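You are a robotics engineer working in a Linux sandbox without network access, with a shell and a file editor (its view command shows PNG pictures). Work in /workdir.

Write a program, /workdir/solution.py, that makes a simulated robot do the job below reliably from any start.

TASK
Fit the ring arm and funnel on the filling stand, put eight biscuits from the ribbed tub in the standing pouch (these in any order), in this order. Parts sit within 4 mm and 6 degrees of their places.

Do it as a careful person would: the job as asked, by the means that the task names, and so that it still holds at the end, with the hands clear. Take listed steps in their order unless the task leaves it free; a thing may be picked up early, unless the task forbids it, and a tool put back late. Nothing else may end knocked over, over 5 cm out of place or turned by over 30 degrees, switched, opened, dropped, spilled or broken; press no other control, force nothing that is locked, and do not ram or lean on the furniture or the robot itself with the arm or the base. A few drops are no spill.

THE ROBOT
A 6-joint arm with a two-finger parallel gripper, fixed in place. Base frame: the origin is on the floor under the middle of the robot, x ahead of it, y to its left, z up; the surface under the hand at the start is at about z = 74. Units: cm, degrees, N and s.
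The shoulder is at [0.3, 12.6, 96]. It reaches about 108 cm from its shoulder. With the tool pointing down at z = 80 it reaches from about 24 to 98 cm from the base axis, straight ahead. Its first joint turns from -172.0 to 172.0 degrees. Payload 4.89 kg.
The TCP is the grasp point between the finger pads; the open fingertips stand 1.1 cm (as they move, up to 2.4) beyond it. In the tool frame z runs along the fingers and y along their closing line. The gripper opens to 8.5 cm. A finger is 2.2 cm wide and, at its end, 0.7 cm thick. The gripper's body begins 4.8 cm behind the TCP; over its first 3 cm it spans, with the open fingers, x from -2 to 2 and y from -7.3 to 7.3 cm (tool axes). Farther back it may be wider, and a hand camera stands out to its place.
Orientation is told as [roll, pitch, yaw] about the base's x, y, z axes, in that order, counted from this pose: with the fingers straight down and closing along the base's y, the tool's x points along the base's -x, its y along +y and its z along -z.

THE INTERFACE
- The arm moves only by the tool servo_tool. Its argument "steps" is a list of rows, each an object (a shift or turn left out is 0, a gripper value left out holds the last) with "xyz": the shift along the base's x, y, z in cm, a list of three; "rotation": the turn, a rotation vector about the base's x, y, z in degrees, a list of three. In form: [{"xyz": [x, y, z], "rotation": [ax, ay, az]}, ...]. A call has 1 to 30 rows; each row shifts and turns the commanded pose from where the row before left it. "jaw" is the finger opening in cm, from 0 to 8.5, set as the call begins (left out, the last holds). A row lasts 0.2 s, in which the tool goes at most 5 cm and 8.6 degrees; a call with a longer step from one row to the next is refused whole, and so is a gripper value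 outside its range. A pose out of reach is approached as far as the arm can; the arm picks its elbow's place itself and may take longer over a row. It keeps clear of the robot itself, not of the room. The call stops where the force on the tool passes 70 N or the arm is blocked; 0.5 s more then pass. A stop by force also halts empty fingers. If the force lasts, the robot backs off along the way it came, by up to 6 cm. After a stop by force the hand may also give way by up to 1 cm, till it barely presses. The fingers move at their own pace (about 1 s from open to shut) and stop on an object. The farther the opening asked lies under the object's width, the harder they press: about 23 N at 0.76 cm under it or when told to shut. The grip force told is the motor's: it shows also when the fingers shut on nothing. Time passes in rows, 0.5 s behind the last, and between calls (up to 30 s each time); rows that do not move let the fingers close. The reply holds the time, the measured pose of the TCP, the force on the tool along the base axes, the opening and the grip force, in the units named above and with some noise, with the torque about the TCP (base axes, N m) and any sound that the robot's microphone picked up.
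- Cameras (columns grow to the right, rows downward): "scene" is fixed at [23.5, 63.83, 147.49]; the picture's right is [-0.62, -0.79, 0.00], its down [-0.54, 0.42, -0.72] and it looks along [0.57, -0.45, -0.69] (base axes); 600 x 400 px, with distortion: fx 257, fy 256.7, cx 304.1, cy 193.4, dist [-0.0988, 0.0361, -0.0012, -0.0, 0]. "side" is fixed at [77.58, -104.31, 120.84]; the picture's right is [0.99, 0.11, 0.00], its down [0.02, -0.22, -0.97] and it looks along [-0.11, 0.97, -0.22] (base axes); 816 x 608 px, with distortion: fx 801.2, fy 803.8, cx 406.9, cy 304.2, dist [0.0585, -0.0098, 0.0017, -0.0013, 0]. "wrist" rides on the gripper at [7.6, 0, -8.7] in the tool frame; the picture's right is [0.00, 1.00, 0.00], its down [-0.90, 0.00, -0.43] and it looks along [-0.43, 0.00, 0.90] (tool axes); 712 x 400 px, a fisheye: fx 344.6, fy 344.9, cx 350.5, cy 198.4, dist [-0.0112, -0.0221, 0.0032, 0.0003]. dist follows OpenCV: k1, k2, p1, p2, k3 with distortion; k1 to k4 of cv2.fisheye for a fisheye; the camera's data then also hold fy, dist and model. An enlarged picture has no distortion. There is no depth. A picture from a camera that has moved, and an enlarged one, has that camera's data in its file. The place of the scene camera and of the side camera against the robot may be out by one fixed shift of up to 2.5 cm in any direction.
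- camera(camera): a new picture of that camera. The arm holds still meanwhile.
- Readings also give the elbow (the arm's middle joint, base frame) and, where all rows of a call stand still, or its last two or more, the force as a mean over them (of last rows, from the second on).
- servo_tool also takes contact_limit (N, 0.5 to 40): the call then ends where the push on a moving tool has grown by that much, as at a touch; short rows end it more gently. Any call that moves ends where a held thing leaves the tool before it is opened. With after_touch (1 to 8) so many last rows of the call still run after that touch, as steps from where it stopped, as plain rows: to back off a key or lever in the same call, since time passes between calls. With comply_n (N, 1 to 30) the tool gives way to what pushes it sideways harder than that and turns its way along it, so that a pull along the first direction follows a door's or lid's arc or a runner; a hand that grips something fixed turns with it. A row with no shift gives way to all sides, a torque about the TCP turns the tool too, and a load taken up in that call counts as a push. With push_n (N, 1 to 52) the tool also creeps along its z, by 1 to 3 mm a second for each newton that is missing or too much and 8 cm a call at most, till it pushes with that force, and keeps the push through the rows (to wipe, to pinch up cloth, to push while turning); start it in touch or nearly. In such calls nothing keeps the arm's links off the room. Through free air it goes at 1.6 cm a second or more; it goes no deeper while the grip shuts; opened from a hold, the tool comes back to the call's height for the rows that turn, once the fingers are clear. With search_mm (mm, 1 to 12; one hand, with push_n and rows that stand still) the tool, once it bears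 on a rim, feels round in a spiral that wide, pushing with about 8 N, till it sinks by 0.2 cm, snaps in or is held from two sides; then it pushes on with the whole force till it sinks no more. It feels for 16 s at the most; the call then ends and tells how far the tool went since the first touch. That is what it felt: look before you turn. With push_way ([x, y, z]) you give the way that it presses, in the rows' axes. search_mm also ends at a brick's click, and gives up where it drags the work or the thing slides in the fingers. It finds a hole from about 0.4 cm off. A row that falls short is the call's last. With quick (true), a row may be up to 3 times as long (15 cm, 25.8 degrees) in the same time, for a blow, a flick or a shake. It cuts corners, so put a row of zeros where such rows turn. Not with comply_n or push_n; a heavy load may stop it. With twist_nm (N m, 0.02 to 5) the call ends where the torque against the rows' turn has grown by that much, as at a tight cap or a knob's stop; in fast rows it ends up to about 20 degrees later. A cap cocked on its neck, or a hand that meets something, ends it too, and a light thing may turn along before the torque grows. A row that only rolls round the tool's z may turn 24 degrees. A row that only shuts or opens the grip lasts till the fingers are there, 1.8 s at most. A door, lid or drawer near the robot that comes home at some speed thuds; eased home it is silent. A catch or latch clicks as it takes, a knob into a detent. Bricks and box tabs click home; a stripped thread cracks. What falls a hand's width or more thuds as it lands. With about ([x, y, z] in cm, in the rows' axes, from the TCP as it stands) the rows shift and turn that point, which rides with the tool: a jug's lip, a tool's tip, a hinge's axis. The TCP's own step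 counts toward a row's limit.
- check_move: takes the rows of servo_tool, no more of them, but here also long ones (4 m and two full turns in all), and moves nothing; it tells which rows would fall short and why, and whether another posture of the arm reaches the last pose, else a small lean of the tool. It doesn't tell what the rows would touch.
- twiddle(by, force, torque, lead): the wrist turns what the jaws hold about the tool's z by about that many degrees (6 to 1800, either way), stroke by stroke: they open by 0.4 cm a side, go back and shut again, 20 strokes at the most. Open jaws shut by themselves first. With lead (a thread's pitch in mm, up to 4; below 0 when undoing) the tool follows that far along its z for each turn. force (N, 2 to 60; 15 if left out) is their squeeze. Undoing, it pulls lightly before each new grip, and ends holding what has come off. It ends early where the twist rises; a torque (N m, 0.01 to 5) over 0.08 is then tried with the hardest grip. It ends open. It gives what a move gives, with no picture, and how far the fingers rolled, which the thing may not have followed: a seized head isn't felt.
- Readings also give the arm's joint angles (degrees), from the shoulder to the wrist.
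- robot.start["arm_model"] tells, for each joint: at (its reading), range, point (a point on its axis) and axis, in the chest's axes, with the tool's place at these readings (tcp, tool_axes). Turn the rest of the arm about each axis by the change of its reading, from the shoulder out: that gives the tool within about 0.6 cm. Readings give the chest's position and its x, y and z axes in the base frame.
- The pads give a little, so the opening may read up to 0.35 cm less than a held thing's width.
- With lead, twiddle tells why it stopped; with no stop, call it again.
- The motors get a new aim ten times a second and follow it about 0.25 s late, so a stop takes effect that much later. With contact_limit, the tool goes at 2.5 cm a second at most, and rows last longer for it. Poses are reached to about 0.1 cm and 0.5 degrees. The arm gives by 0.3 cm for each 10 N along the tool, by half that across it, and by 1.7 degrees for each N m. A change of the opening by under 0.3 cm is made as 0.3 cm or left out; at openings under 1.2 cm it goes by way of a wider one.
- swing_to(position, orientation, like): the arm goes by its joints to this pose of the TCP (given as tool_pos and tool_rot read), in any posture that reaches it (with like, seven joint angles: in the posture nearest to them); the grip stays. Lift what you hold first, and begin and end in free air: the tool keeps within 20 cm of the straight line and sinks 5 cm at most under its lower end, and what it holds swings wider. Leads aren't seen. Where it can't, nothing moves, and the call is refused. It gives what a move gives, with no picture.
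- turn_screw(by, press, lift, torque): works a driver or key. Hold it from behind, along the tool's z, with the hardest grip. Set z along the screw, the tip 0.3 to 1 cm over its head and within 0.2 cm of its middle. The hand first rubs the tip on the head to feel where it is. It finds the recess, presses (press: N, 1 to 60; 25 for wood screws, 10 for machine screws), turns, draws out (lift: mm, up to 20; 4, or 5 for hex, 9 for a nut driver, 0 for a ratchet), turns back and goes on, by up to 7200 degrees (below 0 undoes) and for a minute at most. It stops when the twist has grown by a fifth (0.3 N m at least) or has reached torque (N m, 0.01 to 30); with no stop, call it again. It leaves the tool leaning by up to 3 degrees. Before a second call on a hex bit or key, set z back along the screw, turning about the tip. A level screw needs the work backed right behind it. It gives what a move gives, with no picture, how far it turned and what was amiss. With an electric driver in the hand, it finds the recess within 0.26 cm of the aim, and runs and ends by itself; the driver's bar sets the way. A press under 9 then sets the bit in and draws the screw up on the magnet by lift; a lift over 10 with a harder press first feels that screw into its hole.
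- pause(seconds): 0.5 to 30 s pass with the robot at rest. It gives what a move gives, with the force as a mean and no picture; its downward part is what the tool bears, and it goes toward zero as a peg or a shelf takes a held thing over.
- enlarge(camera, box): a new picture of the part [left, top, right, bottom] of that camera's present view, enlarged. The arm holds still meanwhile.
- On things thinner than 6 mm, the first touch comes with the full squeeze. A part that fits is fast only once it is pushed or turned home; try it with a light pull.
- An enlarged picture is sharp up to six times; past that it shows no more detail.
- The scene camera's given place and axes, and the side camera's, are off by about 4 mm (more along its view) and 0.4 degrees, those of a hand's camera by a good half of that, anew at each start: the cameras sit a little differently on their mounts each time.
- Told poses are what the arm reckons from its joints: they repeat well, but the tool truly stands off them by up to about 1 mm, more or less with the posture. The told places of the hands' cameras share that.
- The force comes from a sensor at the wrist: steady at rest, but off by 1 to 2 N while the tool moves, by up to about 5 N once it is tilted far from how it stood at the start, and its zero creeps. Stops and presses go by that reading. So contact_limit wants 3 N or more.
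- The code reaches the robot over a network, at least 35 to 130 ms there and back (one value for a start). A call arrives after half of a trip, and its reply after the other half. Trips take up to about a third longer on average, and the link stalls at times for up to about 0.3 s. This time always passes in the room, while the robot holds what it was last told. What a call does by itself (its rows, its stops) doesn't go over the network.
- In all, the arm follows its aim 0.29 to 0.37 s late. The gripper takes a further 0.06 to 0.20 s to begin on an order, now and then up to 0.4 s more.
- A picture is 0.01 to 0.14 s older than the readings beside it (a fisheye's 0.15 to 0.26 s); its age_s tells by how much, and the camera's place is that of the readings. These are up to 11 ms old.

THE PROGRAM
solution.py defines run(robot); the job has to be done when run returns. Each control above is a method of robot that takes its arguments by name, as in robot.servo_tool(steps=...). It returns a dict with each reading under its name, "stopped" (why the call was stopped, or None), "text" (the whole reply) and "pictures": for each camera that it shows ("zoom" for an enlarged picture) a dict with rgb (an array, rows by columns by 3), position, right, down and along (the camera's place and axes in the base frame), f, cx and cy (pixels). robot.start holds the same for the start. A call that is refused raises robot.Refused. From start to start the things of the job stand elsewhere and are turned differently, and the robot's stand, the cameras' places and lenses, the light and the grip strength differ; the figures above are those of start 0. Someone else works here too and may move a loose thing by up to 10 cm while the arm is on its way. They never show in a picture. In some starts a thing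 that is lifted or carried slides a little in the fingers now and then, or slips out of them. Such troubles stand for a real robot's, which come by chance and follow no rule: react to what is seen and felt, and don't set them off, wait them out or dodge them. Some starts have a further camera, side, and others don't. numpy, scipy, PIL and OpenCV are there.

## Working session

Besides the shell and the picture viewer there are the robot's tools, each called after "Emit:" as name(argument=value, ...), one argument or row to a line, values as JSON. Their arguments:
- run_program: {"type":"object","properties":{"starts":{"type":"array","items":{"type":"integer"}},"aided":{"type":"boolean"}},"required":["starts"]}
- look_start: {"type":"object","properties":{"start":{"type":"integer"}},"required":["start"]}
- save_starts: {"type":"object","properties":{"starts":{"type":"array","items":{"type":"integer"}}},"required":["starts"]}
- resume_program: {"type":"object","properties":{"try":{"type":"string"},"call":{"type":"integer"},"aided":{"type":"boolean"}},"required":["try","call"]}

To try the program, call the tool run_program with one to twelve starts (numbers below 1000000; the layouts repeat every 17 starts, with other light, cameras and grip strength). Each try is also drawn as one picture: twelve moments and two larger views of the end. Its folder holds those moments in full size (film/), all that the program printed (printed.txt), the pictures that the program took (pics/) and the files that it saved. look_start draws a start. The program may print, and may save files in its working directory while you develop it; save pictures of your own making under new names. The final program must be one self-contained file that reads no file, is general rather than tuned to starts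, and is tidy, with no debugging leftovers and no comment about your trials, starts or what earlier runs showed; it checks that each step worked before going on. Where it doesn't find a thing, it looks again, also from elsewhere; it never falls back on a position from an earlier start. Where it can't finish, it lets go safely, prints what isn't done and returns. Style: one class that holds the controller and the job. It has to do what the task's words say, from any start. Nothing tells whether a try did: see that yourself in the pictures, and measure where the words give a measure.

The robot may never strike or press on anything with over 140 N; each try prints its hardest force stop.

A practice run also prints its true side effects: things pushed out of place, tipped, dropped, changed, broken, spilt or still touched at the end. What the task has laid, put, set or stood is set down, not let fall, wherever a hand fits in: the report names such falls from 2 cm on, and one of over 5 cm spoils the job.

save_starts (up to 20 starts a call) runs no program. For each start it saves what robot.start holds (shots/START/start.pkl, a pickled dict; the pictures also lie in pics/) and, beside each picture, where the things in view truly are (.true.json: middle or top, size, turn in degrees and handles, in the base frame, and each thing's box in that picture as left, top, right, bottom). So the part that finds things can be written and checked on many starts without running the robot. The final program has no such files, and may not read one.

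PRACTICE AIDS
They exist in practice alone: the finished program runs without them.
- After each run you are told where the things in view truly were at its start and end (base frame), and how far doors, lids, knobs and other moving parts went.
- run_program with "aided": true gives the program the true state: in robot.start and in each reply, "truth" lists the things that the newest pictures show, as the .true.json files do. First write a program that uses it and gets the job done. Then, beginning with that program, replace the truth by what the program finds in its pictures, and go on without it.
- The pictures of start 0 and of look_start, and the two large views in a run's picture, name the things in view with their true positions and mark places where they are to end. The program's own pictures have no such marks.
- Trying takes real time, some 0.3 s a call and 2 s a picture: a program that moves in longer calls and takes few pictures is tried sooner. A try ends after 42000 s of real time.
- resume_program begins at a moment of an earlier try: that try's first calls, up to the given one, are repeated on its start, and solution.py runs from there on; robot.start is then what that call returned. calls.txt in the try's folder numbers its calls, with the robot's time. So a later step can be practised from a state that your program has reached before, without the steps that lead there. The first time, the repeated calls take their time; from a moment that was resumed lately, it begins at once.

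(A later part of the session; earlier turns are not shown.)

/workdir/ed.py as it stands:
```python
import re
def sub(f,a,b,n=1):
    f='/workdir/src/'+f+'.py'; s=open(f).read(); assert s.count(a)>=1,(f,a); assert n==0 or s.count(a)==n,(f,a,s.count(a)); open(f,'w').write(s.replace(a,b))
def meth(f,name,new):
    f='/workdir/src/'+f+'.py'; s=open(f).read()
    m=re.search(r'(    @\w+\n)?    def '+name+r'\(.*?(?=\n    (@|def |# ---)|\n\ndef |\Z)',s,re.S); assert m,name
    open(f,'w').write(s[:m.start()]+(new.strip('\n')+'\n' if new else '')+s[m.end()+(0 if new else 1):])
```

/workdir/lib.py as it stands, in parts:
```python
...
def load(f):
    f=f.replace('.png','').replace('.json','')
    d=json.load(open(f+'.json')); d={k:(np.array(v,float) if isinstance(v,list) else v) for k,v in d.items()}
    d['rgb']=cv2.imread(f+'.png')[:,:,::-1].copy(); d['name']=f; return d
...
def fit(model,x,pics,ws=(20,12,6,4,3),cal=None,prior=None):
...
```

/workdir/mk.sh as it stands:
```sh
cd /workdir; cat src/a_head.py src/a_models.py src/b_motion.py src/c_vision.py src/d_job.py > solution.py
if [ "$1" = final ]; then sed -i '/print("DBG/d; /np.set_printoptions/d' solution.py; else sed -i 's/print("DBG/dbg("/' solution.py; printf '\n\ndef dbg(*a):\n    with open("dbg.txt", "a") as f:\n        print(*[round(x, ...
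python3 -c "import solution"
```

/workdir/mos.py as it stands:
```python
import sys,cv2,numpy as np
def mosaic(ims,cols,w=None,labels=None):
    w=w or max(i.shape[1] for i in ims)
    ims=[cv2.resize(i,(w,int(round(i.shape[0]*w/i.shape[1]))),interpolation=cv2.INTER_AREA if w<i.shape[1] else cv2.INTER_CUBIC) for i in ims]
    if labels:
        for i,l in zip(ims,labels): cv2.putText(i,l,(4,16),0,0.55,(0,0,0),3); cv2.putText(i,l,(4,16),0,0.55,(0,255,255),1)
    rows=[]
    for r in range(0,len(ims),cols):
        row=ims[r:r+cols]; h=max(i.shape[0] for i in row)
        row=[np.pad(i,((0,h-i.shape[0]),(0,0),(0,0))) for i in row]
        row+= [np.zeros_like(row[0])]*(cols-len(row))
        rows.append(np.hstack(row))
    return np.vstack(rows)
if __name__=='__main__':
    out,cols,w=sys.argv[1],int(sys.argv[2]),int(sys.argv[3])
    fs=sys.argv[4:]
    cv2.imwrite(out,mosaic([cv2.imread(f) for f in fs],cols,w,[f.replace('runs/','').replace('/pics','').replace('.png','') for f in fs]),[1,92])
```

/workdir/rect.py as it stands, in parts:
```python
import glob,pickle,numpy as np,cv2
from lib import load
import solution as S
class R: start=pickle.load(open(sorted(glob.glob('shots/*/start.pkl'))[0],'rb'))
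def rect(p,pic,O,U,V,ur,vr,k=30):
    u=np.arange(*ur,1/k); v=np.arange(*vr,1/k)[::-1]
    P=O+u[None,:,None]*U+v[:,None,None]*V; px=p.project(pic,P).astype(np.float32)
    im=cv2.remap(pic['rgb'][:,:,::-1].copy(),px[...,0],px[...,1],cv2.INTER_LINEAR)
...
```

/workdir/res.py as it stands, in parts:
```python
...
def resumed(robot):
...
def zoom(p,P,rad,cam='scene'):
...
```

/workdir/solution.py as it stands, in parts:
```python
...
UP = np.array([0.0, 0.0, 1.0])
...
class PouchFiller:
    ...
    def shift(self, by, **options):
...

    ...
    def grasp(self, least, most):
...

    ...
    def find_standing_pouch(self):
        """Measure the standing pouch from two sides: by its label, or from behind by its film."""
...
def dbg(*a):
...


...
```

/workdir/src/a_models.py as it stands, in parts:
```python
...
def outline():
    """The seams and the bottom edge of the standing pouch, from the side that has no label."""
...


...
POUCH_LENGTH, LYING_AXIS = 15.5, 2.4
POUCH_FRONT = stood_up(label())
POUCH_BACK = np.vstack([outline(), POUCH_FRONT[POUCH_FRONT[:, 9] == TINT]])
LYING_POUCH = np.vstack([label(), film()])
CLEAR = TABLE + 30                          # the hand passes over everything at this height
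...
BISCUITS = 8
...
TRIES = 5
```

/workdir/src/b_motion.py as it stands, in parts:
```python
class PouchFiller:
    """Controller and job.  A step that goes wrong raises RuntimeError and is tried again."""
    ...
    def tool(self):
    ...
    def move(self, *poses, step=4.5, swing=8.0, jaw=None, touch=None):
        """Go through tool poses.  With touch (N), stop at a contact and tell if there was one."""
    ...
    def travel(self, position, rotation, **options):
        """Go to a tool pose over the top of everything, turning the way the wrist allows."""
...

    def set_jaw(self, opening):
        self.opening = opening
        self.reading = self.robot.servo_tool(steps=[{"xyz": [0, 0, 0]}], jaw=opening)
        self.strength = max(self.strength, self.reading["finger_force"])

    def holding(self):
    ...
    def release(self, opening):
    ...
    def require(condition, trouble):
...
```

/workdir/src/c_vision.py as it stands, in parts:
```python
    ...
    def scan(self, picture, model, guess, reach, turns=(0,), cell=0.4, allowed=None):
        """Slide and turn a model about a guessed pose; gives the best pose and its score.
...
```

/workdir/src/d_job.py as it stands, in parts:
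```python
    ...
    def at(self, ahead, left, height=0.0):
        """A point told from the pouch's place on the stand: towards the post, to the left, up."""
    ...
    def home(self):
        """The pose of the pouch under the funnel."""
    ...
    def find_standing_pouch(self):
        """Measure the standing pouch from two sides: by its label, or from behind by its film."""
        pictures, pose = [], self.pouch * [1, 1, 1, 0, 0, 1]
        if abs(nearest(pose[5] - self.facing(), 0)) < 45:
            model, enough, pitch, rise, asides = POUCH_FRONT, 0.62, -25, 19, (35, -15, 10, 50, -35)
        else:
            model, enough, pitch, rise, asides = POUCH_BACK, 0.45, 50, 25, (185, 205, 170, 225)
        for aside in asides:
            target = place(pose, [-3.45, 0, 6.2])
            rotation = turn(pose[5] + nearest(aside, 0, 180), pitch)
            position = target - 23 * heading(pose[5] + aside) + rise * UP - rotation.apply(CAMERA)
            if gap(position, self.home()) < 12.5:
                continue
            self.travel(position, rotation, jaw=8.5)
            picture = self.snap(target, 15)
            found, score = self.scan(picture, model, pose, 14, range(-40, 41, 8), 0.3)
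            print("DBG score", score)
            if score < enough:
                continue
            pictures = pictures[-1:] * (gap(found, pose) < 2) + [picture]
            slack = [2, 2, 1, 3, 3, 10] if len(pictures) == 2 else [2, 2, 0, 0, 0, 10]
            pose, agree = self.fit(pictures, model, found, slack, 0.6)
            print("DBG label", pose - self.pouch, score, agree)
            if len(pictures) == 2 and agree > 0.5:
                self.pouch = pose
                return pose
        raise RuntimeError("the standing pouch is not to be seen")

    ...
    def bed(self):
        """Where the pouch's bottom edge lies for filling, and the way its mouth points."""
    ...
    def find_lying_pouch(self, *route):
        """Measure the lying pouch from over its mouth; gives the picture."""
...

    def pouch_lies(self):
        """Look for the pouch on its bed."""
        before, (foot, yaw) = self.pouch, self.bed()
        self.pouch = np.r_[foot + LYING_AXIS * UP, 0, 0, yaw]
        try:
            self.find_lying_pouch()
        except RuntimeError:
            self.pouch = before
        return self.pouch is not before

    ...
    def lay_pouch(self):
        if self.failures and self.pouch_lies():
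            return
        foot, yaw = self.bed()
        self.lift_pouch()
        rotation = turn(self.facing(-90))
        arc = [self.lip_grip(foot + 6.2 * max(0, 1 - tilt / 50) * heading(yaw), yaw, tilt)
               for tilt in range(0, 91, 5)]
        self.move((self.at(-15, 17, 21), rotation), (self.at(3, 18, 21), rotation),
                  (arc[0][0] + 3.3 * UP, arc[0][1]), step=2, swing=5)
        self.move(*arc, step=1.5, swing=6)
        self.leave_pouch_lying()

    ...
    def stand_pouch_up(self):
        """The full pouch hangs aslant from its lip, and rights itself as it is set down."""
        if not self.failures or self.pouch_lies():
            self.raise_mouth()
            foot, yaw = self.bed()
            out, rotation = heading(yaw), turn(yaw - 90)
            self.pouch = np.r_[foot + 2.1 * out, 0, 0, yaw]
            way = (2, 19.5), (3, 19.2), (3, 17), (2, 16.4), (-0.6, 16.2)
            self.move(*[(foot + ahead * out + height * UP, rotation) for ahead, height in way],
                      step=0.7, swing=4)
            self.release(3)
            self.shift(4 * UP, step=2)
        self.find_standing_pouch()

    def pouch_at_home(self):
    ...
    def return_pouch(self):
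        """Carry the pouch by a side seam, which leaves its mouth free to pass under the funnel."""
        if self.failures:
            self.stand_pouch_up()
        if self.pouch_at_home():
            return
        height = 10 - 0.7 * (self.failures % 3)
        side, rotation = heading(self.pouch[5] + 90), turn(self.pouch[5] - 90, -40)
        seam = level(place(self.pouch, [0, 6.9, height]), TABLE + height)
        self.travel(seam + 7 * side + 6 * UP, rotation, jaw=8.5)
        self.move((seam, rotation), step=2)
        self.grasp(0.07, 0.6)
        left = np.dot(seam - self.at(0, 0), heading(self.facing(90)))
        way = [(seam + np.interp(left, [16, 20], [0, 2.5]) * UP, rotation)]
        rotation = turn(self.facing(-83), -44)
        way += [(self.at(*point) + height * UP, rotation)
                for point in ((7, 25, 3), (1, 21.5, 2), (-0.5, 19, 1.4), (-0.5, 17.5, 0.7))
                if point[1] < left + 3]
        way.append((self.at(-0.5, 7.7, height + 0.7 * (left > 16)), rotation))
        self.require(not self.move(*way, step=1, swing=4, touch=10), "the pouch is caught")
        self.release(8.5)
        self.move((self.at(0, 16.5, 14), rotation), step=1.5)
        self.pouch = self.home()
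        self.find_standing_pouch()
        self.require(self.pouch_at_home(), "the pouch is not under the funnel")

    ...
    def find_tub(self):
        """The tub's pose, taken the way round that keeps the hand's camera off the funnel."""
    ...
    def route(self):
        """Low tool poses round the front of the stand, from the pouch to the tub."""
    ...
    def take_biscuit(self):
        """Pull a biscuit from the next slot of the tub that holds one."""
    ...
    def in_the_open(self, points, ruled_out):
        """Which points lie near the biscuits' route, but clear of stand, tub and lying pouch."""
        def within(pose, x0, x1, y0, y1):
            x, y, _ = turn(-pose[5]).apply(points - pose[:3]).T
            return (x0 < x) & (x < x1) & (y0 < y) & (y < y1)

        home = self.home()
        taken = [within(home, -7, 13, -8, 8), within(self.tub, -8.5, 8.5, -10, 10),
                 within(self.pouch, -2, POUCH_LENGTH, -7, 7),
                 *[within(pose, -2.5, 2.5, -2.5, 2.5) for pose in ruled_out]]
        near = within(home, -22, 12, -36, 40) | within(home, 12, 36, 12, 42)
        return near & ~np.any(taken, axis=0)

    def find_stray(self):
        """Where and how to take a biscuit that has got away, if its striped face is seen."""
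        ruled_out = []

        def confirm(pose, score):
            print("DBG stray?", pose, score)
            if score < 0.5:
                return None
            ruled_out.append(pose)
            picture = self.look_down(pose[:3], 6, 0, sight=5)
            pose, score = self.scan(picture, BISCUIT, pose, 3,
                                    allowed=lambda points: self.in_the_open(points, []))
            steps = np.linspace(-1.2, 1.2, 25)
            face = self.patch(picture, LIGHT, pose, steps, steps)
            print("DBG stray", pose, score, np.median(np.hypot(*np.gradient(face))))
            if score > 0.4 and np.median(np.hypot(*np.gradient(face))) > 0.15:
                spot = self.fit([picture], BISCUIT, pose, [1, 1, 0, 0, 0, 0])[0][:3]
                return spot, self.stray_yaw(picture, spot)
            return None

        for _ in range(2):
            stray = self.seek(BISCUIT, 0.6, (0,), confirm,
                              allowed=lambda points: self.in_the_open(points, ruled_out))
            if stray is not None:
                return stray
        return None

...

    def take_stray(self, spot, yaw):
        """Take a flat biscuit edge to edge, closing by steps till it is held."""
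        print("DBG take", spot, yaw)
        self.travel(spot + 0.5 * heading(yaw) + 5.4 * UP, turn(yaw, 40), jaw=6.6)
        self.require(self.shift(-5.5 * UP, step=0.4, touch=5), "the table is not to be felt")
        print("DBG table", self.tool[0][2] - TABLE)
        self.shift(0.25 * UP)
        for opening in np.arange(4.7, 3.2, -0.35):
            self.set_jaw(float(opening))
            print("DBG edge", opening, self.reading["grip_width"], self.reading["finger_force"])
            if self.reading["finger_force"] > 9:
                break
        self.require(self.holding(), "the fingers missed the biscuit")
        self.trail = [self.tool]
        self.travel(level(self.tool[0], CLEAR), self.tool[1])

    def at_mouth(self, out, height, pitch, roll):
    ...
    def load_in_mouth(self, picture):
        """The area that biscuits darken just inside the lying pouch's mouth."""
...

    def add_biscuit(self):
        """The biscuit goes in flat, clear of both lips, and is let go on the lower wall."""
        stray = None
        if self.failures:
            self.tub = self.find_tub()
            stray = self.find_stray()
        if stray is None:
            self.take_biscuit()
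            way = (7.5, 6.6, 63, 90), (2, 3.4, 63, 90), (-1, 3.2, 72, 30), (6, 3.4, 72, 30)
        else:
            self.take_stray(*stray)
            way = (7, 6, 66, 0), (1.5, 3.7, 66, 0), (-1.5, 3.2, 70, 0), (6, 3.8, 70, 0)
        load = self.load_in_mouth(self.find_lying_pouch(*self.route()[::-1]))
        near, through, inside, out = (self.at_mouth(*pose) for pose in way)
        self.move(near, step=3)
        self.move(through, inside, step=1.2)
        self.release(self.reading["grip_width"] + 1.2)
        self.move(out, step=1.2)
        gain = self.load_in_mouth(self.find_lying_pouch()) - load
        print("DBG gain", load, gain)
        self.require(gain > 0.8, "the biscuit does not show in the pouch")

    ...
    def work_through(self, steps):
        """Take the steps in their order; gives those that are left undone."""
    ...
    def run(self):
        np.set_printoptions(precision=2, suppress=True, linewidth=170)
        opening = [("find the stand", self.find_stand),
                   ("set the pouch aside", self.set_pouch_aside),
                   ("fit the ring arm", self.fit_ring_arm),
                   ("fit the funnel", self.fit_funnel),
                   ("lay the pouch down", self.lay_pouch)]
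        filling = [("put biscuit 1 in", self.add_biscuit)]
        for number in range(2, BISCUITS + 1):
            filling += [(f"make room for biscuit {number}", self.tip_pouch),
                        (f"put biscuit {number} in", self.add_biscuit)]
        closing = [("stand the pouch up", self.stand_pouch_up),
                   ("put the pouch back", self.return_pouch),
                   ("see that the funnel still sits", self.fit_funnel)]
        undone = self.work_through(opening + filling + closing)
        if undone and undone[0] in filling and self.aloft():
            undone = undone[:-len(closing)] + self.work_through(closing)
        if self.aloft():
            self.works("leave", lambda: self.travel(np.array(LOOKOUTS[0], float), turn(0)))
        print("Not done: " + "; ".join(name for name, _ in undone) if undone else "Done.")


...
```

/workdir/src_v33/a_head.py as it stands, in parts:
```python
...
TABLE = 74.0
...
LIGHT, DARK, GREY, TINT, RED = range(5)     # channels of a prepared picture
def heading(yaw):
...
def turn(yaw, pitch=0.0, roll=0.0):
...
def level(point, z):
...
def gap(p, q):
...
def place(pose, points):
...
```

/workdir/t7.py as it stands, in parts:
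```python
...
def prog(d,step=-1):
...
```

View /workdir/v/a.jpg

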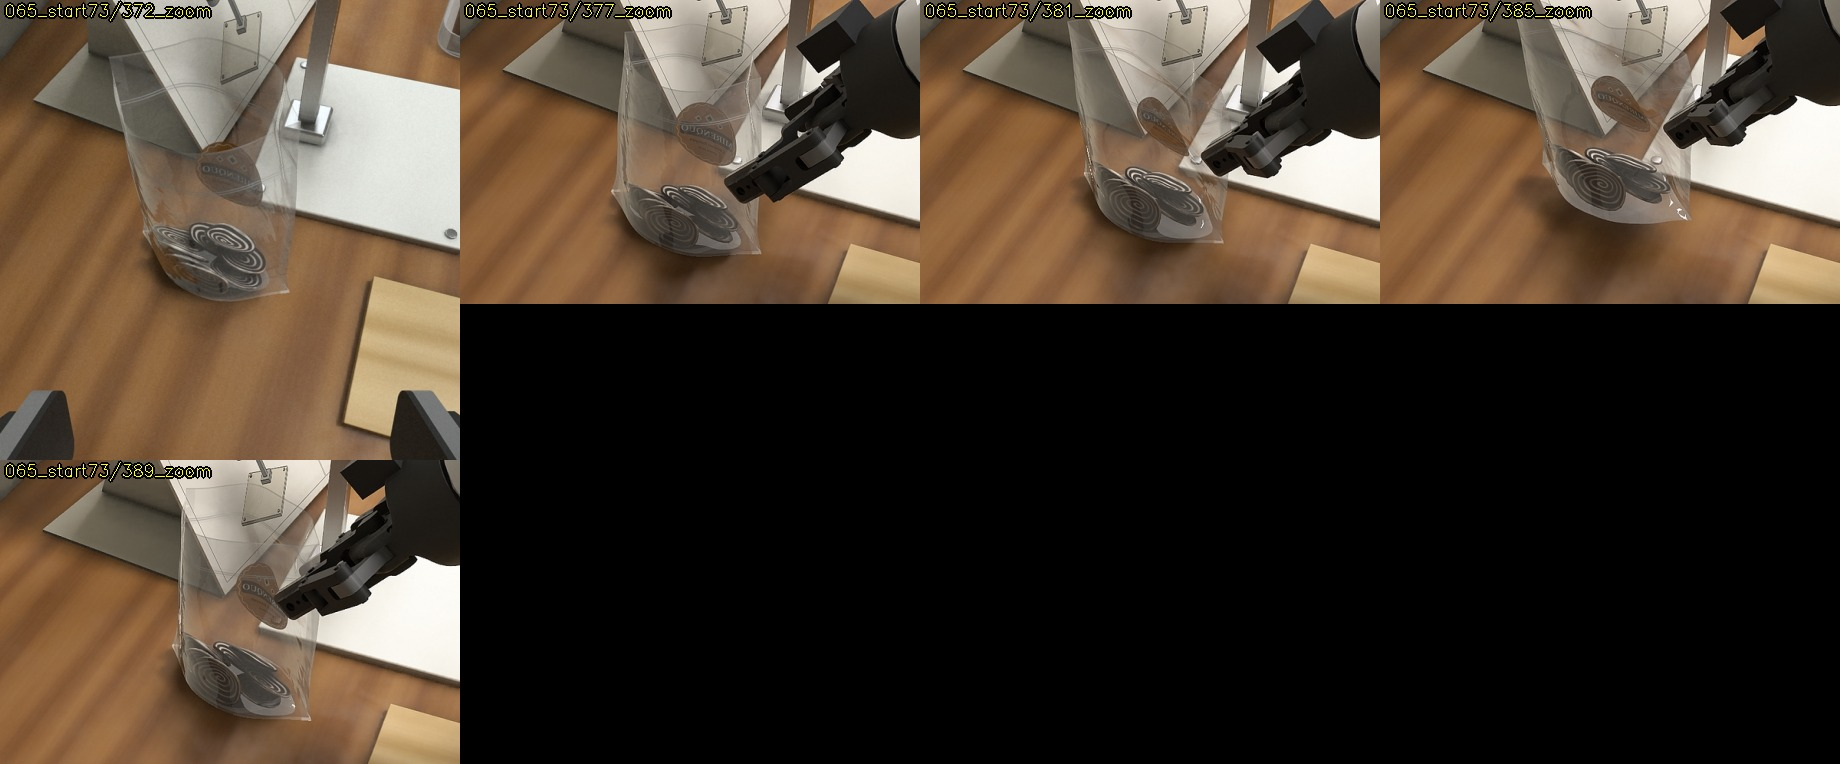

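```bash
cd /workdir; sh mk.sh; python3 res.py 061_start73 "put the pouch back"; cat >> solution.py <<'EOT'
def run(robot):
    print(robot.start['text'][:420])
    p=self=resumed(robot)
    print(robot.pause(seconds=1)['contact_force'])
    print(self.shift(2.5*UP,step=1,touch=10),p.reading['contact_force'])
EOT
```

```text
 step put the pouch back 640.6 call 324
```

Emit:
resume_program(
  try="061_start73",
  call=328,
)

```text
start 73: the program ran to its end; ended at 655 s after 3 calls; force stops 0; side effects: fill pouch was pushed out of place; fill pouch is still touched; picture: runs/066_start73/film.png
truly, at the start (base frame, cm): ring arm middle [41.6, 30.8, 75.8], turned 37.0 degrees; wide funnel middle [65.7, 44.7, 78.3], turned -168.0 degrees; biscuit middle [68.8, -5.8, 76.4], turned -48.0 degrees; standing pouch middle [64.3, 16.3, 82.0]; biscuit middle [72.9, -10.8, 76.3], turned -49.0 degrees; biscuit middle [76.0, -8.2, 76.3], turned -49.0 degrees; biscuit middle [74.9, -0.7, 76.4], turned -48.0 degrees; biscuit middle [69.4, -12.8, 76.3], turned -60.0 degrees; biscuit middle [78.6, -5.1, 76.3], turned -60.0 degrees; biscuit middle [71.2, -2.6, 76.3], turned -59.0 degrees; biscuit middle [65.6, -8.2, 76.3], turned -49.0 degrees
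truly, at the end (base frame, cm): ring arm middle [66.2, 18.1, 95.2], turned -45.0 degrees; wide funnel middle [64.4, 16.2, 95.2], turned -169.0 degrees; biscuit middle [61.5, 37.6, 78.5], turned 39.0 degrees; standing pouch middle [62.9, 36.5, 83.7]; biscuit middle [62.8, 37.7, 78.2], turned -94.0 degrees; biscuit middle [65.8, 37.6, 77.8], turned 29.0 degrees; biscuit middle [64.4, 35.4, 77.8], turned 28.0 degrees; biscuit middle [61.2, 34.0, 78.0], turned 47.0 degrees; biscuit middle [64.2, 38.0, 78.2], turned 58.0 degrees; biscuit middle [61.1, 34.8, 77.6], turned 12.0 degrees; biscuit middle [63.1, 34.4, 78.5], turned 50.0 degrees; ring rest middle [44.0, 24.2, 75.0], turned -45.0 degrees; leaflet middle [91.8, 21.4, 87.3], turned -53.0 degrees; ribbed tub middle [72.5, -6.7, 75.1], turned -50.0 degrees
clock: 651.6
tool_pos: [56.92, 32.61, 84.03]
tool_rot: [-0.1, -39.6, 35.4]
contact_force: [-0.8, -1.4, -0.1]
wrist_torque: [0.13, -0.06, 0.03]
grip_width: 0.16
finger_force: 32.7
joint angles: [14.4, 29.3, 0.0, 129.3, 196.4, 76.9, -16.4]
elbow: [26.02, 5.88, 133.1]
joints allow a turn about the tool's z of: [190.0, -150.0]
chest position: [0.0, -0.0, 96.01]
chest axes: [[1.0, 0.0, 0.0], [0.0, 1.0, 0.0], [0.0, 0.0, 1.
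[-0.7, -1.5, -0.1]
False [-0.5, -2.1, -0.6]
```

```bash
cd /workdir; sh mk.sh; cat > t9.py <<'EOT'
from t7 import *
import lib,itertools
p,L=prog('runs/061_start73',-4); print(p.pouch)
pose=p.pouch*[1,1,1,0,0,1]
P={n:lib.load(f'runs/061_start73/pics/{n}_zoom') for n in (367,370,388,391,394,397)}
for name,M in (('back',POUCH_BACK),('outline',outline())):
    F={}
    for n,q in P.items():
        F[n],s=p.scan(q,M,pose,14,range(-40,41,8),.3)
        _,s2=p.scan(q,M,pose,14,range(-40,41,8),.3,allowed=lambda x:np.hypot(*(x-pose[:3])[:,:2].T)>5)
        print(name,n,F[n]-pose,round(s,2),'elsewhere',round(s2,2))
    for a,b in ((367,370),(388,391),(391,394),(394,397),(388,394)):
        r,ag=p.fit([P[a],P[b]],M,F[b],[2,2,1,3,3,10],.6); print(a,b,r-pose,round(ag,2))
EOT
python3 t9.py
```

```text
[ 62.08  36.8   74.1    1.22  -2.21 125.66]
back 367 [0. 0. 0. 0. 0. 0.] 0.58 elsewhere 0.25
back 370 [0. 0. 0. 0. 0. 0.] 0.53 elsewhere 0.32
back 388 [  2.4  -0.3   0.    0.    0.  -24. ] 0.45 elsewhere 0.39
back 391 [ 0.9 -1.5  0.   0.   0.   8. ] 0.52 elsewhere 0.29
back 394 [0.  0.3 0.  0.  0.  0. ] 0.4 elsewhere 0.25
back 397 [ 0.6 -0.9  0.   0.   0.   0. ] 0.47 elsewhere 0.35
367 370 [-0.   -0.   -0.    1.24 -2.24 -0.02] 0.71
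388 391 [ 0.74 -0.92  0.51 -2.97  4.6  -3.53] 0.54
391 394 [ 0.32 -0.5  -0.31  0.46  7.64  7.6 ] 0.22
394 397 [ 0.98 -0.92  0.05 -2.91  1.53 -3.79] 0.4
388 394 [-0.2   0.16  0.01  0.26  5.06 10.41] 0.26
outline 367 [0. 0. 0. 0. 0. 0.] 0.8 elsewhere 0.44
outline 370 [0. 0. 0. 0. 0. 0.] 0.82 elsewhere 0.45
outline 388 [ 0.6 -1.5  0.   0.   0.  -8. ] 0.61 elsewhere 0.49
outline 391 [ 0.6 -1.2  0.   0.   0.   0. ] 0.69 elsewhere 0.41
outline 394 [ 0.9 -0.9  0.   0.   0.  -8. ] 0.54 elsewhere 0.42
outline 397 [ 1.5 -0.6  0.   0.   0.   8. ] 0.68 elsewhere 0.56
367 370 [ 0.06 -0.03 -0.12  0.8  -1.9   0.02] 0.82
388 391 [ 1.03 -1.08  0.02 -4.74  6.98 -3.71] 0.81
391 394 [ 0.95 -0.88  0.43 -0.29  7.35 -8.19] 0.7
394 397 [ 0.83 -1.06  0.4   1.26  4.5   4.63] 0.44
388 394 [ 0.76 -0.73  0.84  0.16  5.81 -7.44] 0.73
```

```bash
cd /workdir; cat > t9.py <<'EOT'
from t7 import *
import lib,itertools,json
for d in sorted(glob.glob('runs/061_*')+glob.glob('runs/047_*')):
    L=open(d+'/dbg.txt').read().split('\n')
    i=[k for k,l in enumerate(L) if l.startswith(' step put the pouch back')]
    if not i: continue
    p=PouchFiller(R)
    for k,v in eval(L[i[0]+1][7:]).items(): setattr(p,k,np.array(v))
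    pose=p.pouch*[1,1,1,0,0,1]
    fs=[f for f in sorted(glob.glob(d+'/pics/*zoom.json')) if abs(json.load(open(f))['position'][2]-105.2)<.3 and abs(json.load(open(f))['along'][2]+.91)<.012][:3]
    P=[lib.load(f) for f in fs][:2]; M=outline()
    out=[]
    for q in P:
        F,s=p.scan(q,M,pose+[1,1,0,0,0,4],14,range(-40,41,8),.3)
        F2,s2=p.scan(q,M,pose,14,range(-40,41,8),.3,allowed=lambda x:np.hypot(*(x-pose[:3])[:,:2].T)>5)
        out+=[gap(F,pose),s,s2]
    r,ag=p.fit(P,M,F,[2,2,1,3,3,10],.6); r2,ag2=p.fit(P,M,F2,[2,2,1,3,3,10],.6)
    print(d[5:],np.array(out),r-p.pouch,round(ag,2),'false',round(ag2,2))
EOT
python3 t9.py
```

```text
047_start43 [1.12 0.87 0.52 0.81 0.93 0.43] [ 0.03 -0.74  0.2   0.32 -2.   -2.04] 0.88 false 0.28
047_start44 [0.64 0.88 0.47 0.64 0.83 0.45] [ 0.35 -0.29  0.17  1.01 -1.44  0.69] 0.86 false 0.36
047_start45 [1.17 0.71 0.58 1.06 0.71 0.67] [ 0.57 -0.71  0.13  0.93 -0.72 -8.44] 0.78 false 0.3
047_start46 [0.22 0.79 0.5  0.22 0.83 0.44] [ 0.15 -0.32  0.15  0.54 -0.9   5.53] 0.86 false 0.25
047_start51 [0.51 0.88 0.4  0.51 0.8  0.41] [-0.07 -0.54 -0.03  0.24 -2.07  7.83] 0.9 false 0.31
047_start55 [0.54 0.93 0.47 1.1  0.69 0.46] [ 0.09 -1.38 -1.83  0.95  0.2  -1.43] 0.52 false 0.3
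047_start59 [0.54 0.85 0.53 0.54 0.8  0.4 ] [-0.15 -0.4   0.09  0.15 -0.65  9.79] 0.88 false 0.21
047_start60 [0.81 0.88 0.5  0.51 0.89 0.47] [ 0.06 -0.64  0.07 -0.08 -0.9   8.72] 0.86 false 0.3
061_start61 [0.14 0.91 0.48 0.14 0.93 0.56] [-0.01  0.03  0.06 -0.07 -0.25 -0.06] 0.89 false 0.31
061_start62 [0.28 0.81 0.55 0.14 0.9  0.46] [ 0.05 -0.   -0.07 -0.54  0.59 -0.14] 0.85 false 0.28
061_start63 [0.14 0.85 0.52 0.14 0.69 0.43] [-0.01  0.09  0.08 -0.46 -1.93 -0.47] 0.77 false 0.28
061_start64 [0.14 0.84 0.49 0.28 0.91 0.41] [-0.12  0.06  0.25  0.67 -1.03 -0.24] 0.9 false 0.27
061_start65 [0.28 0.91 0.48 0.22 0.92 0.53] [-0.14  0.16  0.37  0.64 -2.02 -0.27] 0.93 false 0.32
061_start66 [0.14 0.9  0.46 0.28 0.92 0.43] [-0.02  0.01  0.03 -0.05 -0.05 -0.1 ] 0.86 false 0.25
061_start67 [0.14 0.9  0.44 0.14 0.9  0.42] [ 0.    0.02  0.   -0.18 -0.47 -0.03] 0.9 false 0.31
061_start68 [0.14 0.85 0.42 0.14 0.84 0.43] [-0.    0.02  0.02 -0.2  -0.33  0.15] 0.88 false 0.31
061_start69 [0.28 0.9  0.54 0.28 0.82 0.51] [-0.1  -0.04  0.08  0.9  -0.14  0.38] 0.86 false 0.32
061_start73 [0.14 0.81 0.44 0.22 0.7  0.45] [ 0.06 -0.03 -0.12 -0.37  0.45 -0.01] 0.81 false 0.2
061_start74 [0.14 0.88 0.43 0.22 0.67 0.49] [-0.02  0.07  0.04 -0.27 -1.48 -0.74] 0.74 false 0.3
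061_start75 [0.14 0.92 0.4  0.14 0.79 0.42] [-0.    0.08  0.12 -0.85 -0.42 -0.37] 0.88 false 0.25
```

```bash
cd /workdir; cp -r src src_v61; python3 - <<'EOT'
from ed import *
sub('a_models','POUCH_BACK = np.vstack([outline(), POUCH_FRONT[POUCH_FRONT[:, 9] == TINT]])','POUCH_BACK = outline()')
sub('d_job','POUCH_BACK, 0.45, 50, 25, (185, 205, 170, 225)','POUCH_BACK, 0.55, 50, 25, (185, 205, 170, 195, 220)')
sub('b_motion','''    def set_jaw(self, opening):''','''    def carry(self, *poses):
        """Take a held thing slowly through poses; a jolt that passes is no obstacle."""
        for pose in poses:
            free = np.array(self.reading["contact_force"])
            jolts = 0
            while self.move(pose, step=1, swing=4, touch=10):
                jolts += 1
                push = np.linalg.norm(self.reading["contact_force"] - free)
                print("DBG jolt", push)
                self.require(push < 4 and jolts < TRIES, "the held thing is caught")

    def set_jaw(self, opening):''')
sub('d_job','''        self.require(not self.move(*way, step=1, swing=4, touch=10), "the pouch is caught")
''','''        self.carry(*way)
''')
sub('d_job','''but clear of stand, tub and lying pouch."""''','''but clear of stand, tub and pouch."""''')
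sub('d_job','''        home = self.home()
        taken = [within(home, -7, 13, -8, 8), within(self.tub, -8.5, 8.5, -10, 10),
                 within(self.pouch, -2, POUCH_LENGTH, -7, 7),
''','''        home, lying = self.home(), self.pouch[2] > TABLE + 2
        taken = [within(home, -7, 13, -8, 8), within(self.tub, -8.5, 8.5, -10, 10),
                 within(self.pouch, *((-2, POUCH_LENGTH, -7, 7) if lying else (-7, 7, -8.5, 8.5))),
''')
meth('d_job','add_biscuit','''
    def insert(self, *way):
        """The biscuit goes in flat, clear of both lips, and is let go on the lower wall."""
        load = self.load_in_mouth(self.find_lying_pouch(*self.route()[::-1]))
        near, through, inside, out = (self.at_mouth(*pose) for pose in way)
        self.move(near, step=3)
        self.move(through, inside, step=1.2)
        self.release(self.reading["grip_width"] + 1.2)
        self.move(out, step=1.2)
        gain = self.load_in_mouth(self.find_lying_pouch()) - load
        print("DBG gain", load, gain)
        self.require(gain > 0.8, "the biscuit does not show in the pouch")

    def add_stray(self, stray):
        self.take_stray(*stray)
        self.insert((7, 6, 66, 0), (1.5, 3.7, 66, 0), (-1.5, 3.2, 70, 0), (6, 3.8, 70, 0))

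    def add_biscuit(self):
        if self.failures:
            self.tub = self.find_tub()
            stray = self.find_stray()
            if stray is not None:
                self.add_stray(stray)
                return
        self.take_biscuit()
        self.insert((7.5, 6.6, 63, 90), (2, 3.4, 63, 90), (-1, 3.2, 72, 30), (6, 3.4, 72, 30))

    def gather_strays(self):
        """With the pouch upright, look for biscuits that have stayed behind, and put them in."""
        if self.failures:
            self.stand_pouch_up()
        foot, yaw = self.bed()
        for _ in range(BISCUITS):
            stray = self.find_stray()
            if stray is None:
                return
            self.take_stray(*stray)
            self.touch_down(foot + (POUCH_LENGTH + 5) * heading(yaw) + 0.6 * UP, yaw)
            self.release(6.6)
            self.lay_pouch()
            stray = self.find_stray()
            self.require(stray is not None, "the biscuit is no longer where it was laid")
            self.add_stray(stray)
            self.stand_pouch_up()
        raise RuntimeError("biscuits still lie on the table")
''')
meth('d_job','take_stray','''
    def touch_down(self, spot, yaw, **options):
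        """Bring the leaning hand down to just over the table, at a flat biscuit's place."""
        self.travel(spot + 0.5 * heading(yaw) + 5.4 * UP, turn(yaw, 40), **options)
        self.require(self.shift(-5.5 * UP, step=0.4, touch=5), "the table is not to be felt")
        print("DBG table", self.tool[0][2] - TABLE)
        self.shift(0.25 * UP)

    def take_stray(self, spot, yaw):
        """Take a flat biscuit edge to edge, closing by steps till it is held."""
        print("DBG take", spot, yaw)
        self.touch_down(spot, yaw, jaw=6.6)
        for opening in np.arange(4.7, 3.2, -0.35):
            self.set_jaw(float(opening))
            print("DBG edge", opening, self.reading["grip_width"], self.reading["finger_force"])
            if self.reading["finger_force"] > 9:
                break
        self.require(self.holding(), "the fingers missed the biscuit")
        self.trail = [self.tool]
        self.travel(level(self.tool[0], CLEAR), self.tool[1])
''')
sub('d_job','''        ruled_out = []

''','''        ruled_out, self.surveys = [], {}

''')
sub('d_job','''        closing = [("stand the pouch up", self.stand_pouch_up),
''','''        closing = [("stand the pouch up", self.stand_pouch_up),
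                   ("see that no biscuit has stayed behind", self.gather_strays),
''')
EOT
grep -n "undone" src/d_job.py; sh mk.sh; python3 res.py 061_start61 "stand the pouch up"
```

```text
613:        """Take the steps in their order; gives those that are left undone."""
633:        undone = self.work_through(opening + filling + closing)
634:        if undone and undone[0] in filling and self.aloft():
635:            undone = undone[:-len(closing)] + self.work_through(closing)
638:        print("Not done: " + "; ".join(name for name, _ in undone) if undone else "Done.")
 step stand the pouch up 616.6 call 327
```

```bash
cd /workdir; python3 - <<'EOT'
from ed import *
sub('d_job','''        self.move((self.at(-15, 17, 21), rotation), (self.at(3, 18, 21), rotation),
                  (arc[0][0] + 3.3 * UP, arc[0][1]), step=2, swing=5)
''','''        detour = [(self.at(-15, 17, 21), rotation), (self.at(3, 18, 21), rotation)]
        self.move(*detour * (gap(self.pouch, foot) > 12), (arc[0][0] + 3.3 * UP, arc[0][1]),
                  step=2, swing=5)
''')
sub('d_job','''        if not self.failures or self.pouch_lies():
''','''        if self.pouch_lies() if self.failures else self.last_seen_lying():
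''')
sub('d_job','''    def pouch_lies(self):''','''    def last_seen_lying(self):
        return self.pouch[2] > TABLE + 2

    def pouch_lies(self):''')
sub('d_job','''        if self.failures:
            self.stand_pouch_up()
        if self.pouch_at_home():''','''        self.stand_pouch_up()
        if self.pouch_at_home():''')
sub('d_job','''        if self.failures:
            self.stand_pouch_up()
        foot, yaw = self.bed()
        for _ in range(BISCUITS):
            stray''','''        foot, yaw = self.bed()
        for _ in range(BISCUITS):
            self.stand_pouch_up()
            stray''')
sub('d_job','''            self.add_stray(stray)
            self.stand_pouch_up()
''','''            self.add_stray(stray)
''')
sub('d_job','''        home, lying = self.home(), self.pouch[2] > TABLE + 2
''','''        home = self.home()
        pouch = (-2, POUCH_LENGTH, -7, 7) if self.last_seen_lying() else (-7, 7, -8.5, 8.5)
''')
sub('d_job','''within(self.pouch, *((-2, POUCH_LENGTH, -7, 7) if lying else (-7, 7, -8.5, 8.5))),
                 *[within(pose, -2.5, 2.5, -2.5, 2.5) for pose in ruled_out]]''','''within(self.pouch, *pouch),
                 *[within(pose, -2.5, 2.5, -2.5, 2.5) for pose in ruled_out]]''')
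sub('d_job','''        closing = [("stand the pouch up", self.stand_pouch_up),
                   ("see that no biscuit has stayed behind", self.gather_strays),
                   ("put''','''        filling.append(("see that no biscuit has stayed behind", self.gather_strays))
        closing = [("put''')
EOT
sed -n '/def last_seen_lying/,/def lay_pouch/p' src/d_job.py
cat > r.sh <<'EOT'
sh mk.sh; python3 res.py $1 "stand the pouch up"; cat >> solution.py <<'EOF'
def run(robot):
    p=resumed(robot); p.fitted={"funnel","ring arm"}
    print(p.work_through([("gather",p.gather_strays),("put the pouch back",p.return_pouch),("funnel",p.fit_funnel)]))
EOF
EOT
sh r.sh 061_start61
```

```text
    def last_seen_lying(self):
        return self.pouch[2] > TABLE + 2

    def pouch_lies(self):
        """Look for the pouch on its bed."""
        before, (foot, yaw) = self.pouch, self.bed()
        self.pouch = np.r_[foot + LYING_AXIS * UP, 0, 0, yaw]
        try:
            self.find_lying_pouch()
        except RuntimeError:
            self.pouch = before
        return self.pouch is not before

    def leave_pouch_lying(self):
        self.release(2.5)
        self.shift(4 * heading(self.bed()[1]), step=2)
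        self.require(self.pouch_lies(), "the pouch does not lie on its bed")

    def lay_pouch(self):
 step stand the pouch up 616.6 call 327
```

Emit:
resume_program(
  try="061_start61",
  call=327,
)

```text
start 61: the program ran to its end; ended at 1008 s after 217 calls; force stops 0; side effects: fill pouch was pushed out of place; picture: runs/067_start61/film.png
truly, at the start (base frame, cm): ring arm middle [47.4, 27.9, 76.4], turned -53.0 degrees; wide funnel middle [69.7, 42.9, 78.3], turned 146.0 degrees; biscuit middle [80.8, -9.8, 76.3], turned -55.0 degrees; standing pouch middle [71.4, 16.3, 82.0]; biscuit middle [87.0, -4.6, 76.3], turned -44.0 degrees; biscuit middle [85.2, 2.8, 76.4], turned -43.0 degrees; biscuit middle [79.5, -2.9, 76.4], turned -43.0 degrees; biscuit middle [89.2, -1.3, 76.3], turned -55.0 degrees; biscuit middle [81.7, 0.6, 76.3], turned -54.0 degrees; biscuit middle [76.6, -5.6, 76.3], turned -44.0 degrees; biscuit middle [84.1, -7.4, 76.3], turned -44.0 degrees; ring rest middle [47.3, 27.8, 75.0], turned -53.0 degrees
truly, at the end (base frame, cm): ring arm middle [73.2, 18.1, 95.2], turned -45.0 degrees; wide funnel middle [71.4, 16.3, 95.2], turned 146.0 degrees; biscuit middle [66.6, 35.5, 75.3], turned -48.0 degrees; standing pouch middle [69.1, 37.1, 81.3]; biscuit middle [67.9, 38.1, 75.9], turned 8.0 degrees; biscuit middle [67.4, 35.7, 74.3], turned 45.0 degrees; biscuit middle [71.6, 37.7, 75.2], turned 88.0 degrees; biscuit middle [71.7, 37.6, 74.4], turned 53.0 degrees; biscuit middle [72.0, 37.6, 76.1], turned 82.0 degrees; biscuit middle [69.6, 35.8, 75.8], turned 68.0 degrees; biscuit middle [69.2, 35.9, 75.0], turned -15.0 degrees; ring rest middle [47.3, 27.8, 75.0], turned -53.0 degrees
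truly, parts that move: light switch rocker turns from -7 (shut) to 7 (open) degrees: 7 at the start, 7 to 7 on the way, 7 at the end
Trouble (gather): a pose is out of reach
Trouble (put the pouch back): the held thing is caught
Trouble (put the pouch back): the held thing is caught
Trouble (put the pouch back): the held thing is caught
Trouble (put the pouch back): the held thing is caught
Trouble (put the pouch back): the fingers closed to 0.77 cm
[('put the pouch back', <bound method PouchFiller.return_pouch of <<run_path>.PouchFiller object at 0x7f857f62fe00>>), ('funnel', <bound method PouchFiller.fit_funnel of <<run_path>.PouchFiller object at 0x7f857f62fe00>>)]
```

```bash
cd /workdir; grep -v state runs/067_start61/dbg.txt
```

```text
 step gather 619.1
 grasp 0.12 41.6
 score 0.95
 label [  0.05  -2.3    0.     0.     0.   -10.65] 0.95 0.89
 score 0.87
 label [-0.06 -2.36 -0.07  1.05 -0.66 -9.87] 0.87 0.9
 stray? [62.4 50.  74.6  0.   0.   0. ] 0.83
 stray [62.4 50.4 74.6  0.   0.   0. ] 0.79 0.48508215
 take [62.32 50.64 74.6 ] 81.77
 table 1.95
 edge 4.7 4.76 0.8
 edge 4.35 4.52 9.4
 table 2.31
 score 0.97
 label [ 0.14  0.02  0.   -1.05  0.66 -0.92] 0.97 0.86
 score 0.87
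 label [ 0.   -0.    0.02  0.06 -0.15 -0.08] 0.87 0.89
 grasp 0.15 41.6
 lying [ 0.38 -0.11  2.4 ] [ -6.54   0.   122.44] 0.74 0.5
 stray? [ 84.4 -16.4  74.6   0.    0.    0. ] 0.51
 stray [ 81.6 -19.2  74.6   0.    0.    0. ] 0.12 0.010397292
 stray? [59.  53.2 74.6  0.   0.   0. ] 0.91
 stray [59.  53.2 74.6  0.   0.   0. ] 0.79 0.53535825
 take [59.04 53.29 74.6 ] 84.86
 table 1.95
 edge 4.7 4.76 0.5
 edge 4.35 4.4 1.3
 edge 4.0 4.32 13.9
 lying [ 0.31 -0.07  2.4 ] [ -6.13   0.   122.08] 0.77 0.5
 lying [ 0.28 -0.02  2.4 ] [ -5.67   0.   120.74] 0.77 0.49
 gain 0.0 9.78
 trouble a pose is out of reach 761.6 [61.33 50.15 80.17] 3.55 0.0 None
 step gather 767.7
 lying [0.21 0.15 2.4 ] [ -8.06   0.   119.99] 0.74 0.48
 grasp 0.15 41.8
 score 0.88
 label [ 0.02  0.08  0.    0.    0.   -1.81] 0.88 0.91
 score 0.98
 label [-0.13  0.16  0.2   0.97 -1.72 -1.45] 0.98 0.93
 stray? [ 84.4 -16.8  74.6   0.    0.    0. ] 0.5
 stray [ 84.8 -14.4  74.6   0.    0.    0. ] 0.13 0.015743839
 stray? [73.4  1.2 74.6  0.   0.   0. ] 0.62
 stray [73.8 -0.  74.6  0.   0.   0. ] 0.17 0.013623676
 stray? [86.4 14.  74.6  0.   0.   0. ] 0.56
 stray [84.4 16.8 74.6  0.   0.   0. ] 0.18 0.008605327
 stray? [89.4 11.6 74.6  0.   0.   0. ] 0.41
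 stray? [69.4 29.6 74.6  0.   0.   0. ] 0.4
 stray? [47.6 48.  74.6  0.   0.   0. ] 0.32
 stray? [73.8 54.4 74.6  0.   0.   0. ] 0.56
 stray [75.  54.8 74.6  0.   0.   0. ] 0.16 0.01530083
 stray? [89.2 14.  74.6  0.   0.   0. ] 0.37
 stray? [89.4 11.6 74.6  0.   0.   0. ] 0.41
 stray? [69.4 29.6 74.6  0.   0.   0. ] 0.4
 step put the pouch back 838.8
 score 0.95
 label [ 0.16 -0.02  0.   -0.97  1.72 -0.85] 0.95 0.86
 score 0.97
 label [ 0.03 -0.04 -0.03  0.02  0.32  0.05] 0.97 0.94
 grasp 0.15 41.8
 jolt 3.18
 jolt 2.57
 jolt 3.43
 jolt 1.08
 jolt 0.88
 trouble the held thing is caught 864.2 [62.8  34.26 85.23] 0.15 41.7 None
 step put the pouch back 873.4
 lying [-7.05 -2.26  2.4 ] [  5.11   0.   144.52] 0.33 0.31
 lying [-7.97 -0.64  2.4 ] [  5.92   0.   112.15] 0.29 0.27
 score 0.62
 label [  1.1   -1.03   0.    -0.99   1.4  -10.95] 0.62 0.43
 score 0.73
 label [ 0.5  -1.13  0.67 -4.2  12.83 -3.7 ] 0.73 0.72
 grasp 0.15 41.9
 jolt 22.46
 trouble the held thing is caught 898.8 [62.05 34.16 83.41] 0.15 41.5 None
 step put the pouch back 907.2
 lying [-7.85  2.08  2.4 ] [10.67  0.   97.45] 0.39 0.29
 lying [-7.96 -1.57  2.4 ] [  1.65   0.   118.39] 0.29 0.28
 score 0.68
 label [  0.43   0.38   0.     3.22 -11.43  -7.49] 0.68 0.5
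 score 0.77
 label [-0.07 -0.09 -0.2   0.23 -0.11 -0.19] 0.77 0.69
 grasp 0.2 41.5
 jolt 14.3
 trouble the held thing is caught 932.5 [61.99 34.24 82.57] 0.15 41.5 None
 step put the pouch back 941.5
 lying [-7.46  2.8   2.4 ] [ 2.68  0.   90.93] 0.33 0.29
 lying [-13.5   -7.46   2.4 ] [ -3.46   0.   141.3 ] 0.31 0.32
 score 0.61
 label [  1.17   0.58   0.     2.99 -11.32 -16.2 ] 0.61 0.34
 score 0.62
 label [-0.07  0.41  0.33  8.84 -8.11 -7.52] 0.62 0.76
 grasp 0.48 41.4
 jolt 17.06
 trouble the held thing is caught 966.6 [63.42 35.   83.97] 0.32 42.1 None
 step put the pouch back 975.5
 lying [-6.43 -1.57  2.4 ] [  3.67   0.   117.13] 0.35 0.18
 lying [-6.85 -0.14  2.4 ] [  1.45   0.   119.76] 0.34 0.3
 score 0.88
 label [ 1.39  0.3   0.   -5.85 -3.22 -9.64] 0.88 0.52
 score 0.59
 label [ 1.36 -0.38 -1.17 -4.79  0.38 -9.25] 0.59 0.56
 grasp 0.77 41.6
 trouble the fingers closed to 0.77 cm 999.6 [63.67 35.33 83.3 ] 0.77 41.6 None
```

```bash
cd /workdir; awk '$2>=838 && $2<=866' runs/067_start61/calls.txt | tr '\n' ';'; head -3 runs/067_start61/calls.txt; sh mk.sh; python3 res.py 067_start61 "put the pouch back"; cat >> solution.py <<'EOT'
def run(robot):
    p=self=resumed(robot)
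    p.find_standing_pouch()
    def tell(tag,pic=True):
        F=[p.reading['contact_force']]+[robot.servo_tool(steps=[{"xyz":[0,0,0]}])['contact_force'] for _ in range(2)]
        if pic: zoom(p,p.tool[0]+3*UP,16); zoom(p,p.tool[0],14,'side')
        print(tag,p.tool[0],F,p.reading['wrist_torque'],p.reading['grip_width'],p.reading.get('heard'))
    height=10
    side, rotation = heading(self.pouch[5] + 90), turn(self.pouch[5] - 90, -40)
    seam = level(place(self.pouch, [0, 6.9, height]), TABLE + height)
    self.travel(seam + 7 * side + 6 * UP, rotation, jaw=8.5)
    self.move((seam, rotation), step=2); tell('there')
    self.grasp(0.07, 0.6); tell('shut')
    for i in range(5):
        s=self.shift(.5*UP,step=1,touch=10); tell(str(p.reading['stopped']),i in(1,4))
EOT
```

```text
447 838.8 s pause;448 838.8 s enlarge;449 844.0 s servo_tool;450 845.0 s pause;451 845.1 s enlarge;452 847.6 s servo_tool;453 848.6 s pause;454 848.7 s enlarge;455 854.2 s servo_tool;456 855.8 s servo_tool;457 857.9 s servo_tool;458 859.1 s servo_tool;459 860.4 s servo_tool;460 861.8 s servo_tool;461 863.0 s servo_tool;462 864.2 s servo_tool;1 2.0 s servo_tool
2 3.0 s pause
3 3.1 s camera
 step put the pouch back 838.8 call 448
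```

Emit:
resume_program(
  try="067_start61",
  call=448,
)

```text
start 61: the program ran to its end; ended at 878 s after 39 calls; force stops 0; side effects: fill pouch was pushed out of place; fill pouch is still touched; picture: runs/068_start61/film.png
truly, at the start (base frame, cm): ring arm middle [47.4, 27.9, 76.4], turned -53.0 degrees; wide funnel middle [69.7, 42.9, 78.3], turned 146.0 degrees; biscuit middle [80.8, -9.8, 76.3], turned -55.0 degrees; standing pouch middle [71.4, 16.3, 82.0]; biscuit middle [87.0, -4.6, 76.3], turned -44.0 degrees; biscuit middle [85.2, 2.8, 76.4], turned -43.0 degrees; biscuit middle [79.5, -2.9, 76.4], turned -43.0 degrees; biscuit middle [89.2, -1.3, 76.3], turned -55.0 degrees; biscuit middle [81.7, 0.6, 76.3], turned -54.0 degrees; biscuit middle [76.6, -5.6, 76.3], turned -44.0 degrees; biscuit middle [84.1, -7.4, 76.3], turned -44.0 degrees; ring rest middle [47.3, 27.8, 75.0], turned -53.0 degrees
truly, at the end (base frame, cm): ring arm middle [73.2, 18.1, 95.2], turned -45.0 degrees; wide funnel middle [71.4, 16.3, 95.2], turned 146.0 degrees; biscuit middle [70.3, 37.9, 78.4], turned 27.0 degrees; standing pouch middle [69.0, 36.9, 83.6]; biscuit middle [67.4, 37.2, 78.2], turned 21.0 degrees; biscuit middle [67.1, 34.6, 77.0], turned 27.0 degrees; biscuit middle [70.0, 35.6, 77.2], turned 99.0 degrees; biscuit middle [71.6, 37.3, 76.6], turned 81.0 degrees; biscuit middle [70.2, 37.4, 77.6], turned 80.0 degrees; biscuit middle [66.7, 35.3, 78.1], turned 66.0 degrees; biscuit middle [67.9, 34.7, 77.9], turned 1.0 degrees; ring rest middle [47.3, 27.8, 75.0], turned -53.0 degrees; leaflet middle [101.7, 25.6, 87.3], turned -48.0 degrees; ribbed tub middle [83.3, -3.4, 75.1], turned -45.0 degrees
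truly, parts that move: light switch rocker turns from -7 (shut) to 7 (open) degrees: 7 at the start, 7 to 7 on the way, 7 at the end
there [62.7  33.54 84.05] [[-2.2, -2.6, -0.5], [-2.2, -2.6, -0.4], [-2.2, -2.7, -0.5]] [0.31, -0.31, 0.18] 8.52 None
shut [62.69 33.52 84.04] [[-1.5, -1.9, -0.5], [-1.8, -2.0, -0.7], [-1.5, -2.1, -0.6]] [0.26, -0.21, 0.16] 0.15 None
None [62.66 33.52 84.5 ] [[-2.0, -2.0, -0.7], [-2.1, -2.1, -0.8], [-2.2, -2.0, -1.0]] [0.24, -0.28, 0.11] 0.15 None
None [62.7  33.54 85.  ] [[-1.6, -2.1, -1.2], [-1.8, -1.6, -1.2], [-1.9, -1.8, -1.1]] [0.26, -0.24, 0.13] 0.15 None
None [62.68 33.55 85.56] [[-1.7, -2.1, -0.9], [-1.7, -2.3, -1.1], [-1.7, -2.2, -1.2]] [0.28, -0.24, 0.15] 0.15 None
None [62.68 33.52 86.07] [[-1.6, -2.7, -0.9], [-1.4, -2.7, -1.0], [-1.7, -2.3, -0.9]] [0.35, -0.22, 0.2] 0.15 None
None [62.67 33.54 86.56] [[-2.3, -2.2, -1.3], [-1.9, -2.2, -1.3], [-1.6, -1.9, -1.3]] [0.28, -0.32, 0.13] 0.15 None
```

```bash
cd /workdir; sh mk.sh; python3 res.py 067_start61 "put the pouch back"; cat >> solution.py <<'EOT'
def run(robot):
    p=self=resumed(robot); p.opening=0
    def tell(tag,pic=True):
        F=[p.reading['contact_force']]+[robot.servo_tool(steps=[{"xyz":[0,0,0]}])['contact_force'] for _ in range(2)]
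        if pic: zoom(p,p.tool[0]+3*UP,13); zoom(p,p.tool[0],14,'side'); robot.camera(camera='wrist')
        print(tag,p.tool[0],F,p.reading['wrist_torque'],p.reading['grip_width'],p.reading.get('heard'))
    tell('shut')
    for i in range(5):
        s=self.shift(.5*UP,step=1,touch=10); tell(str(p.reading['stopped'])[:60],i in(1,4))
EOT
```

```text
 step put the pouch back 838.8 call 448
```

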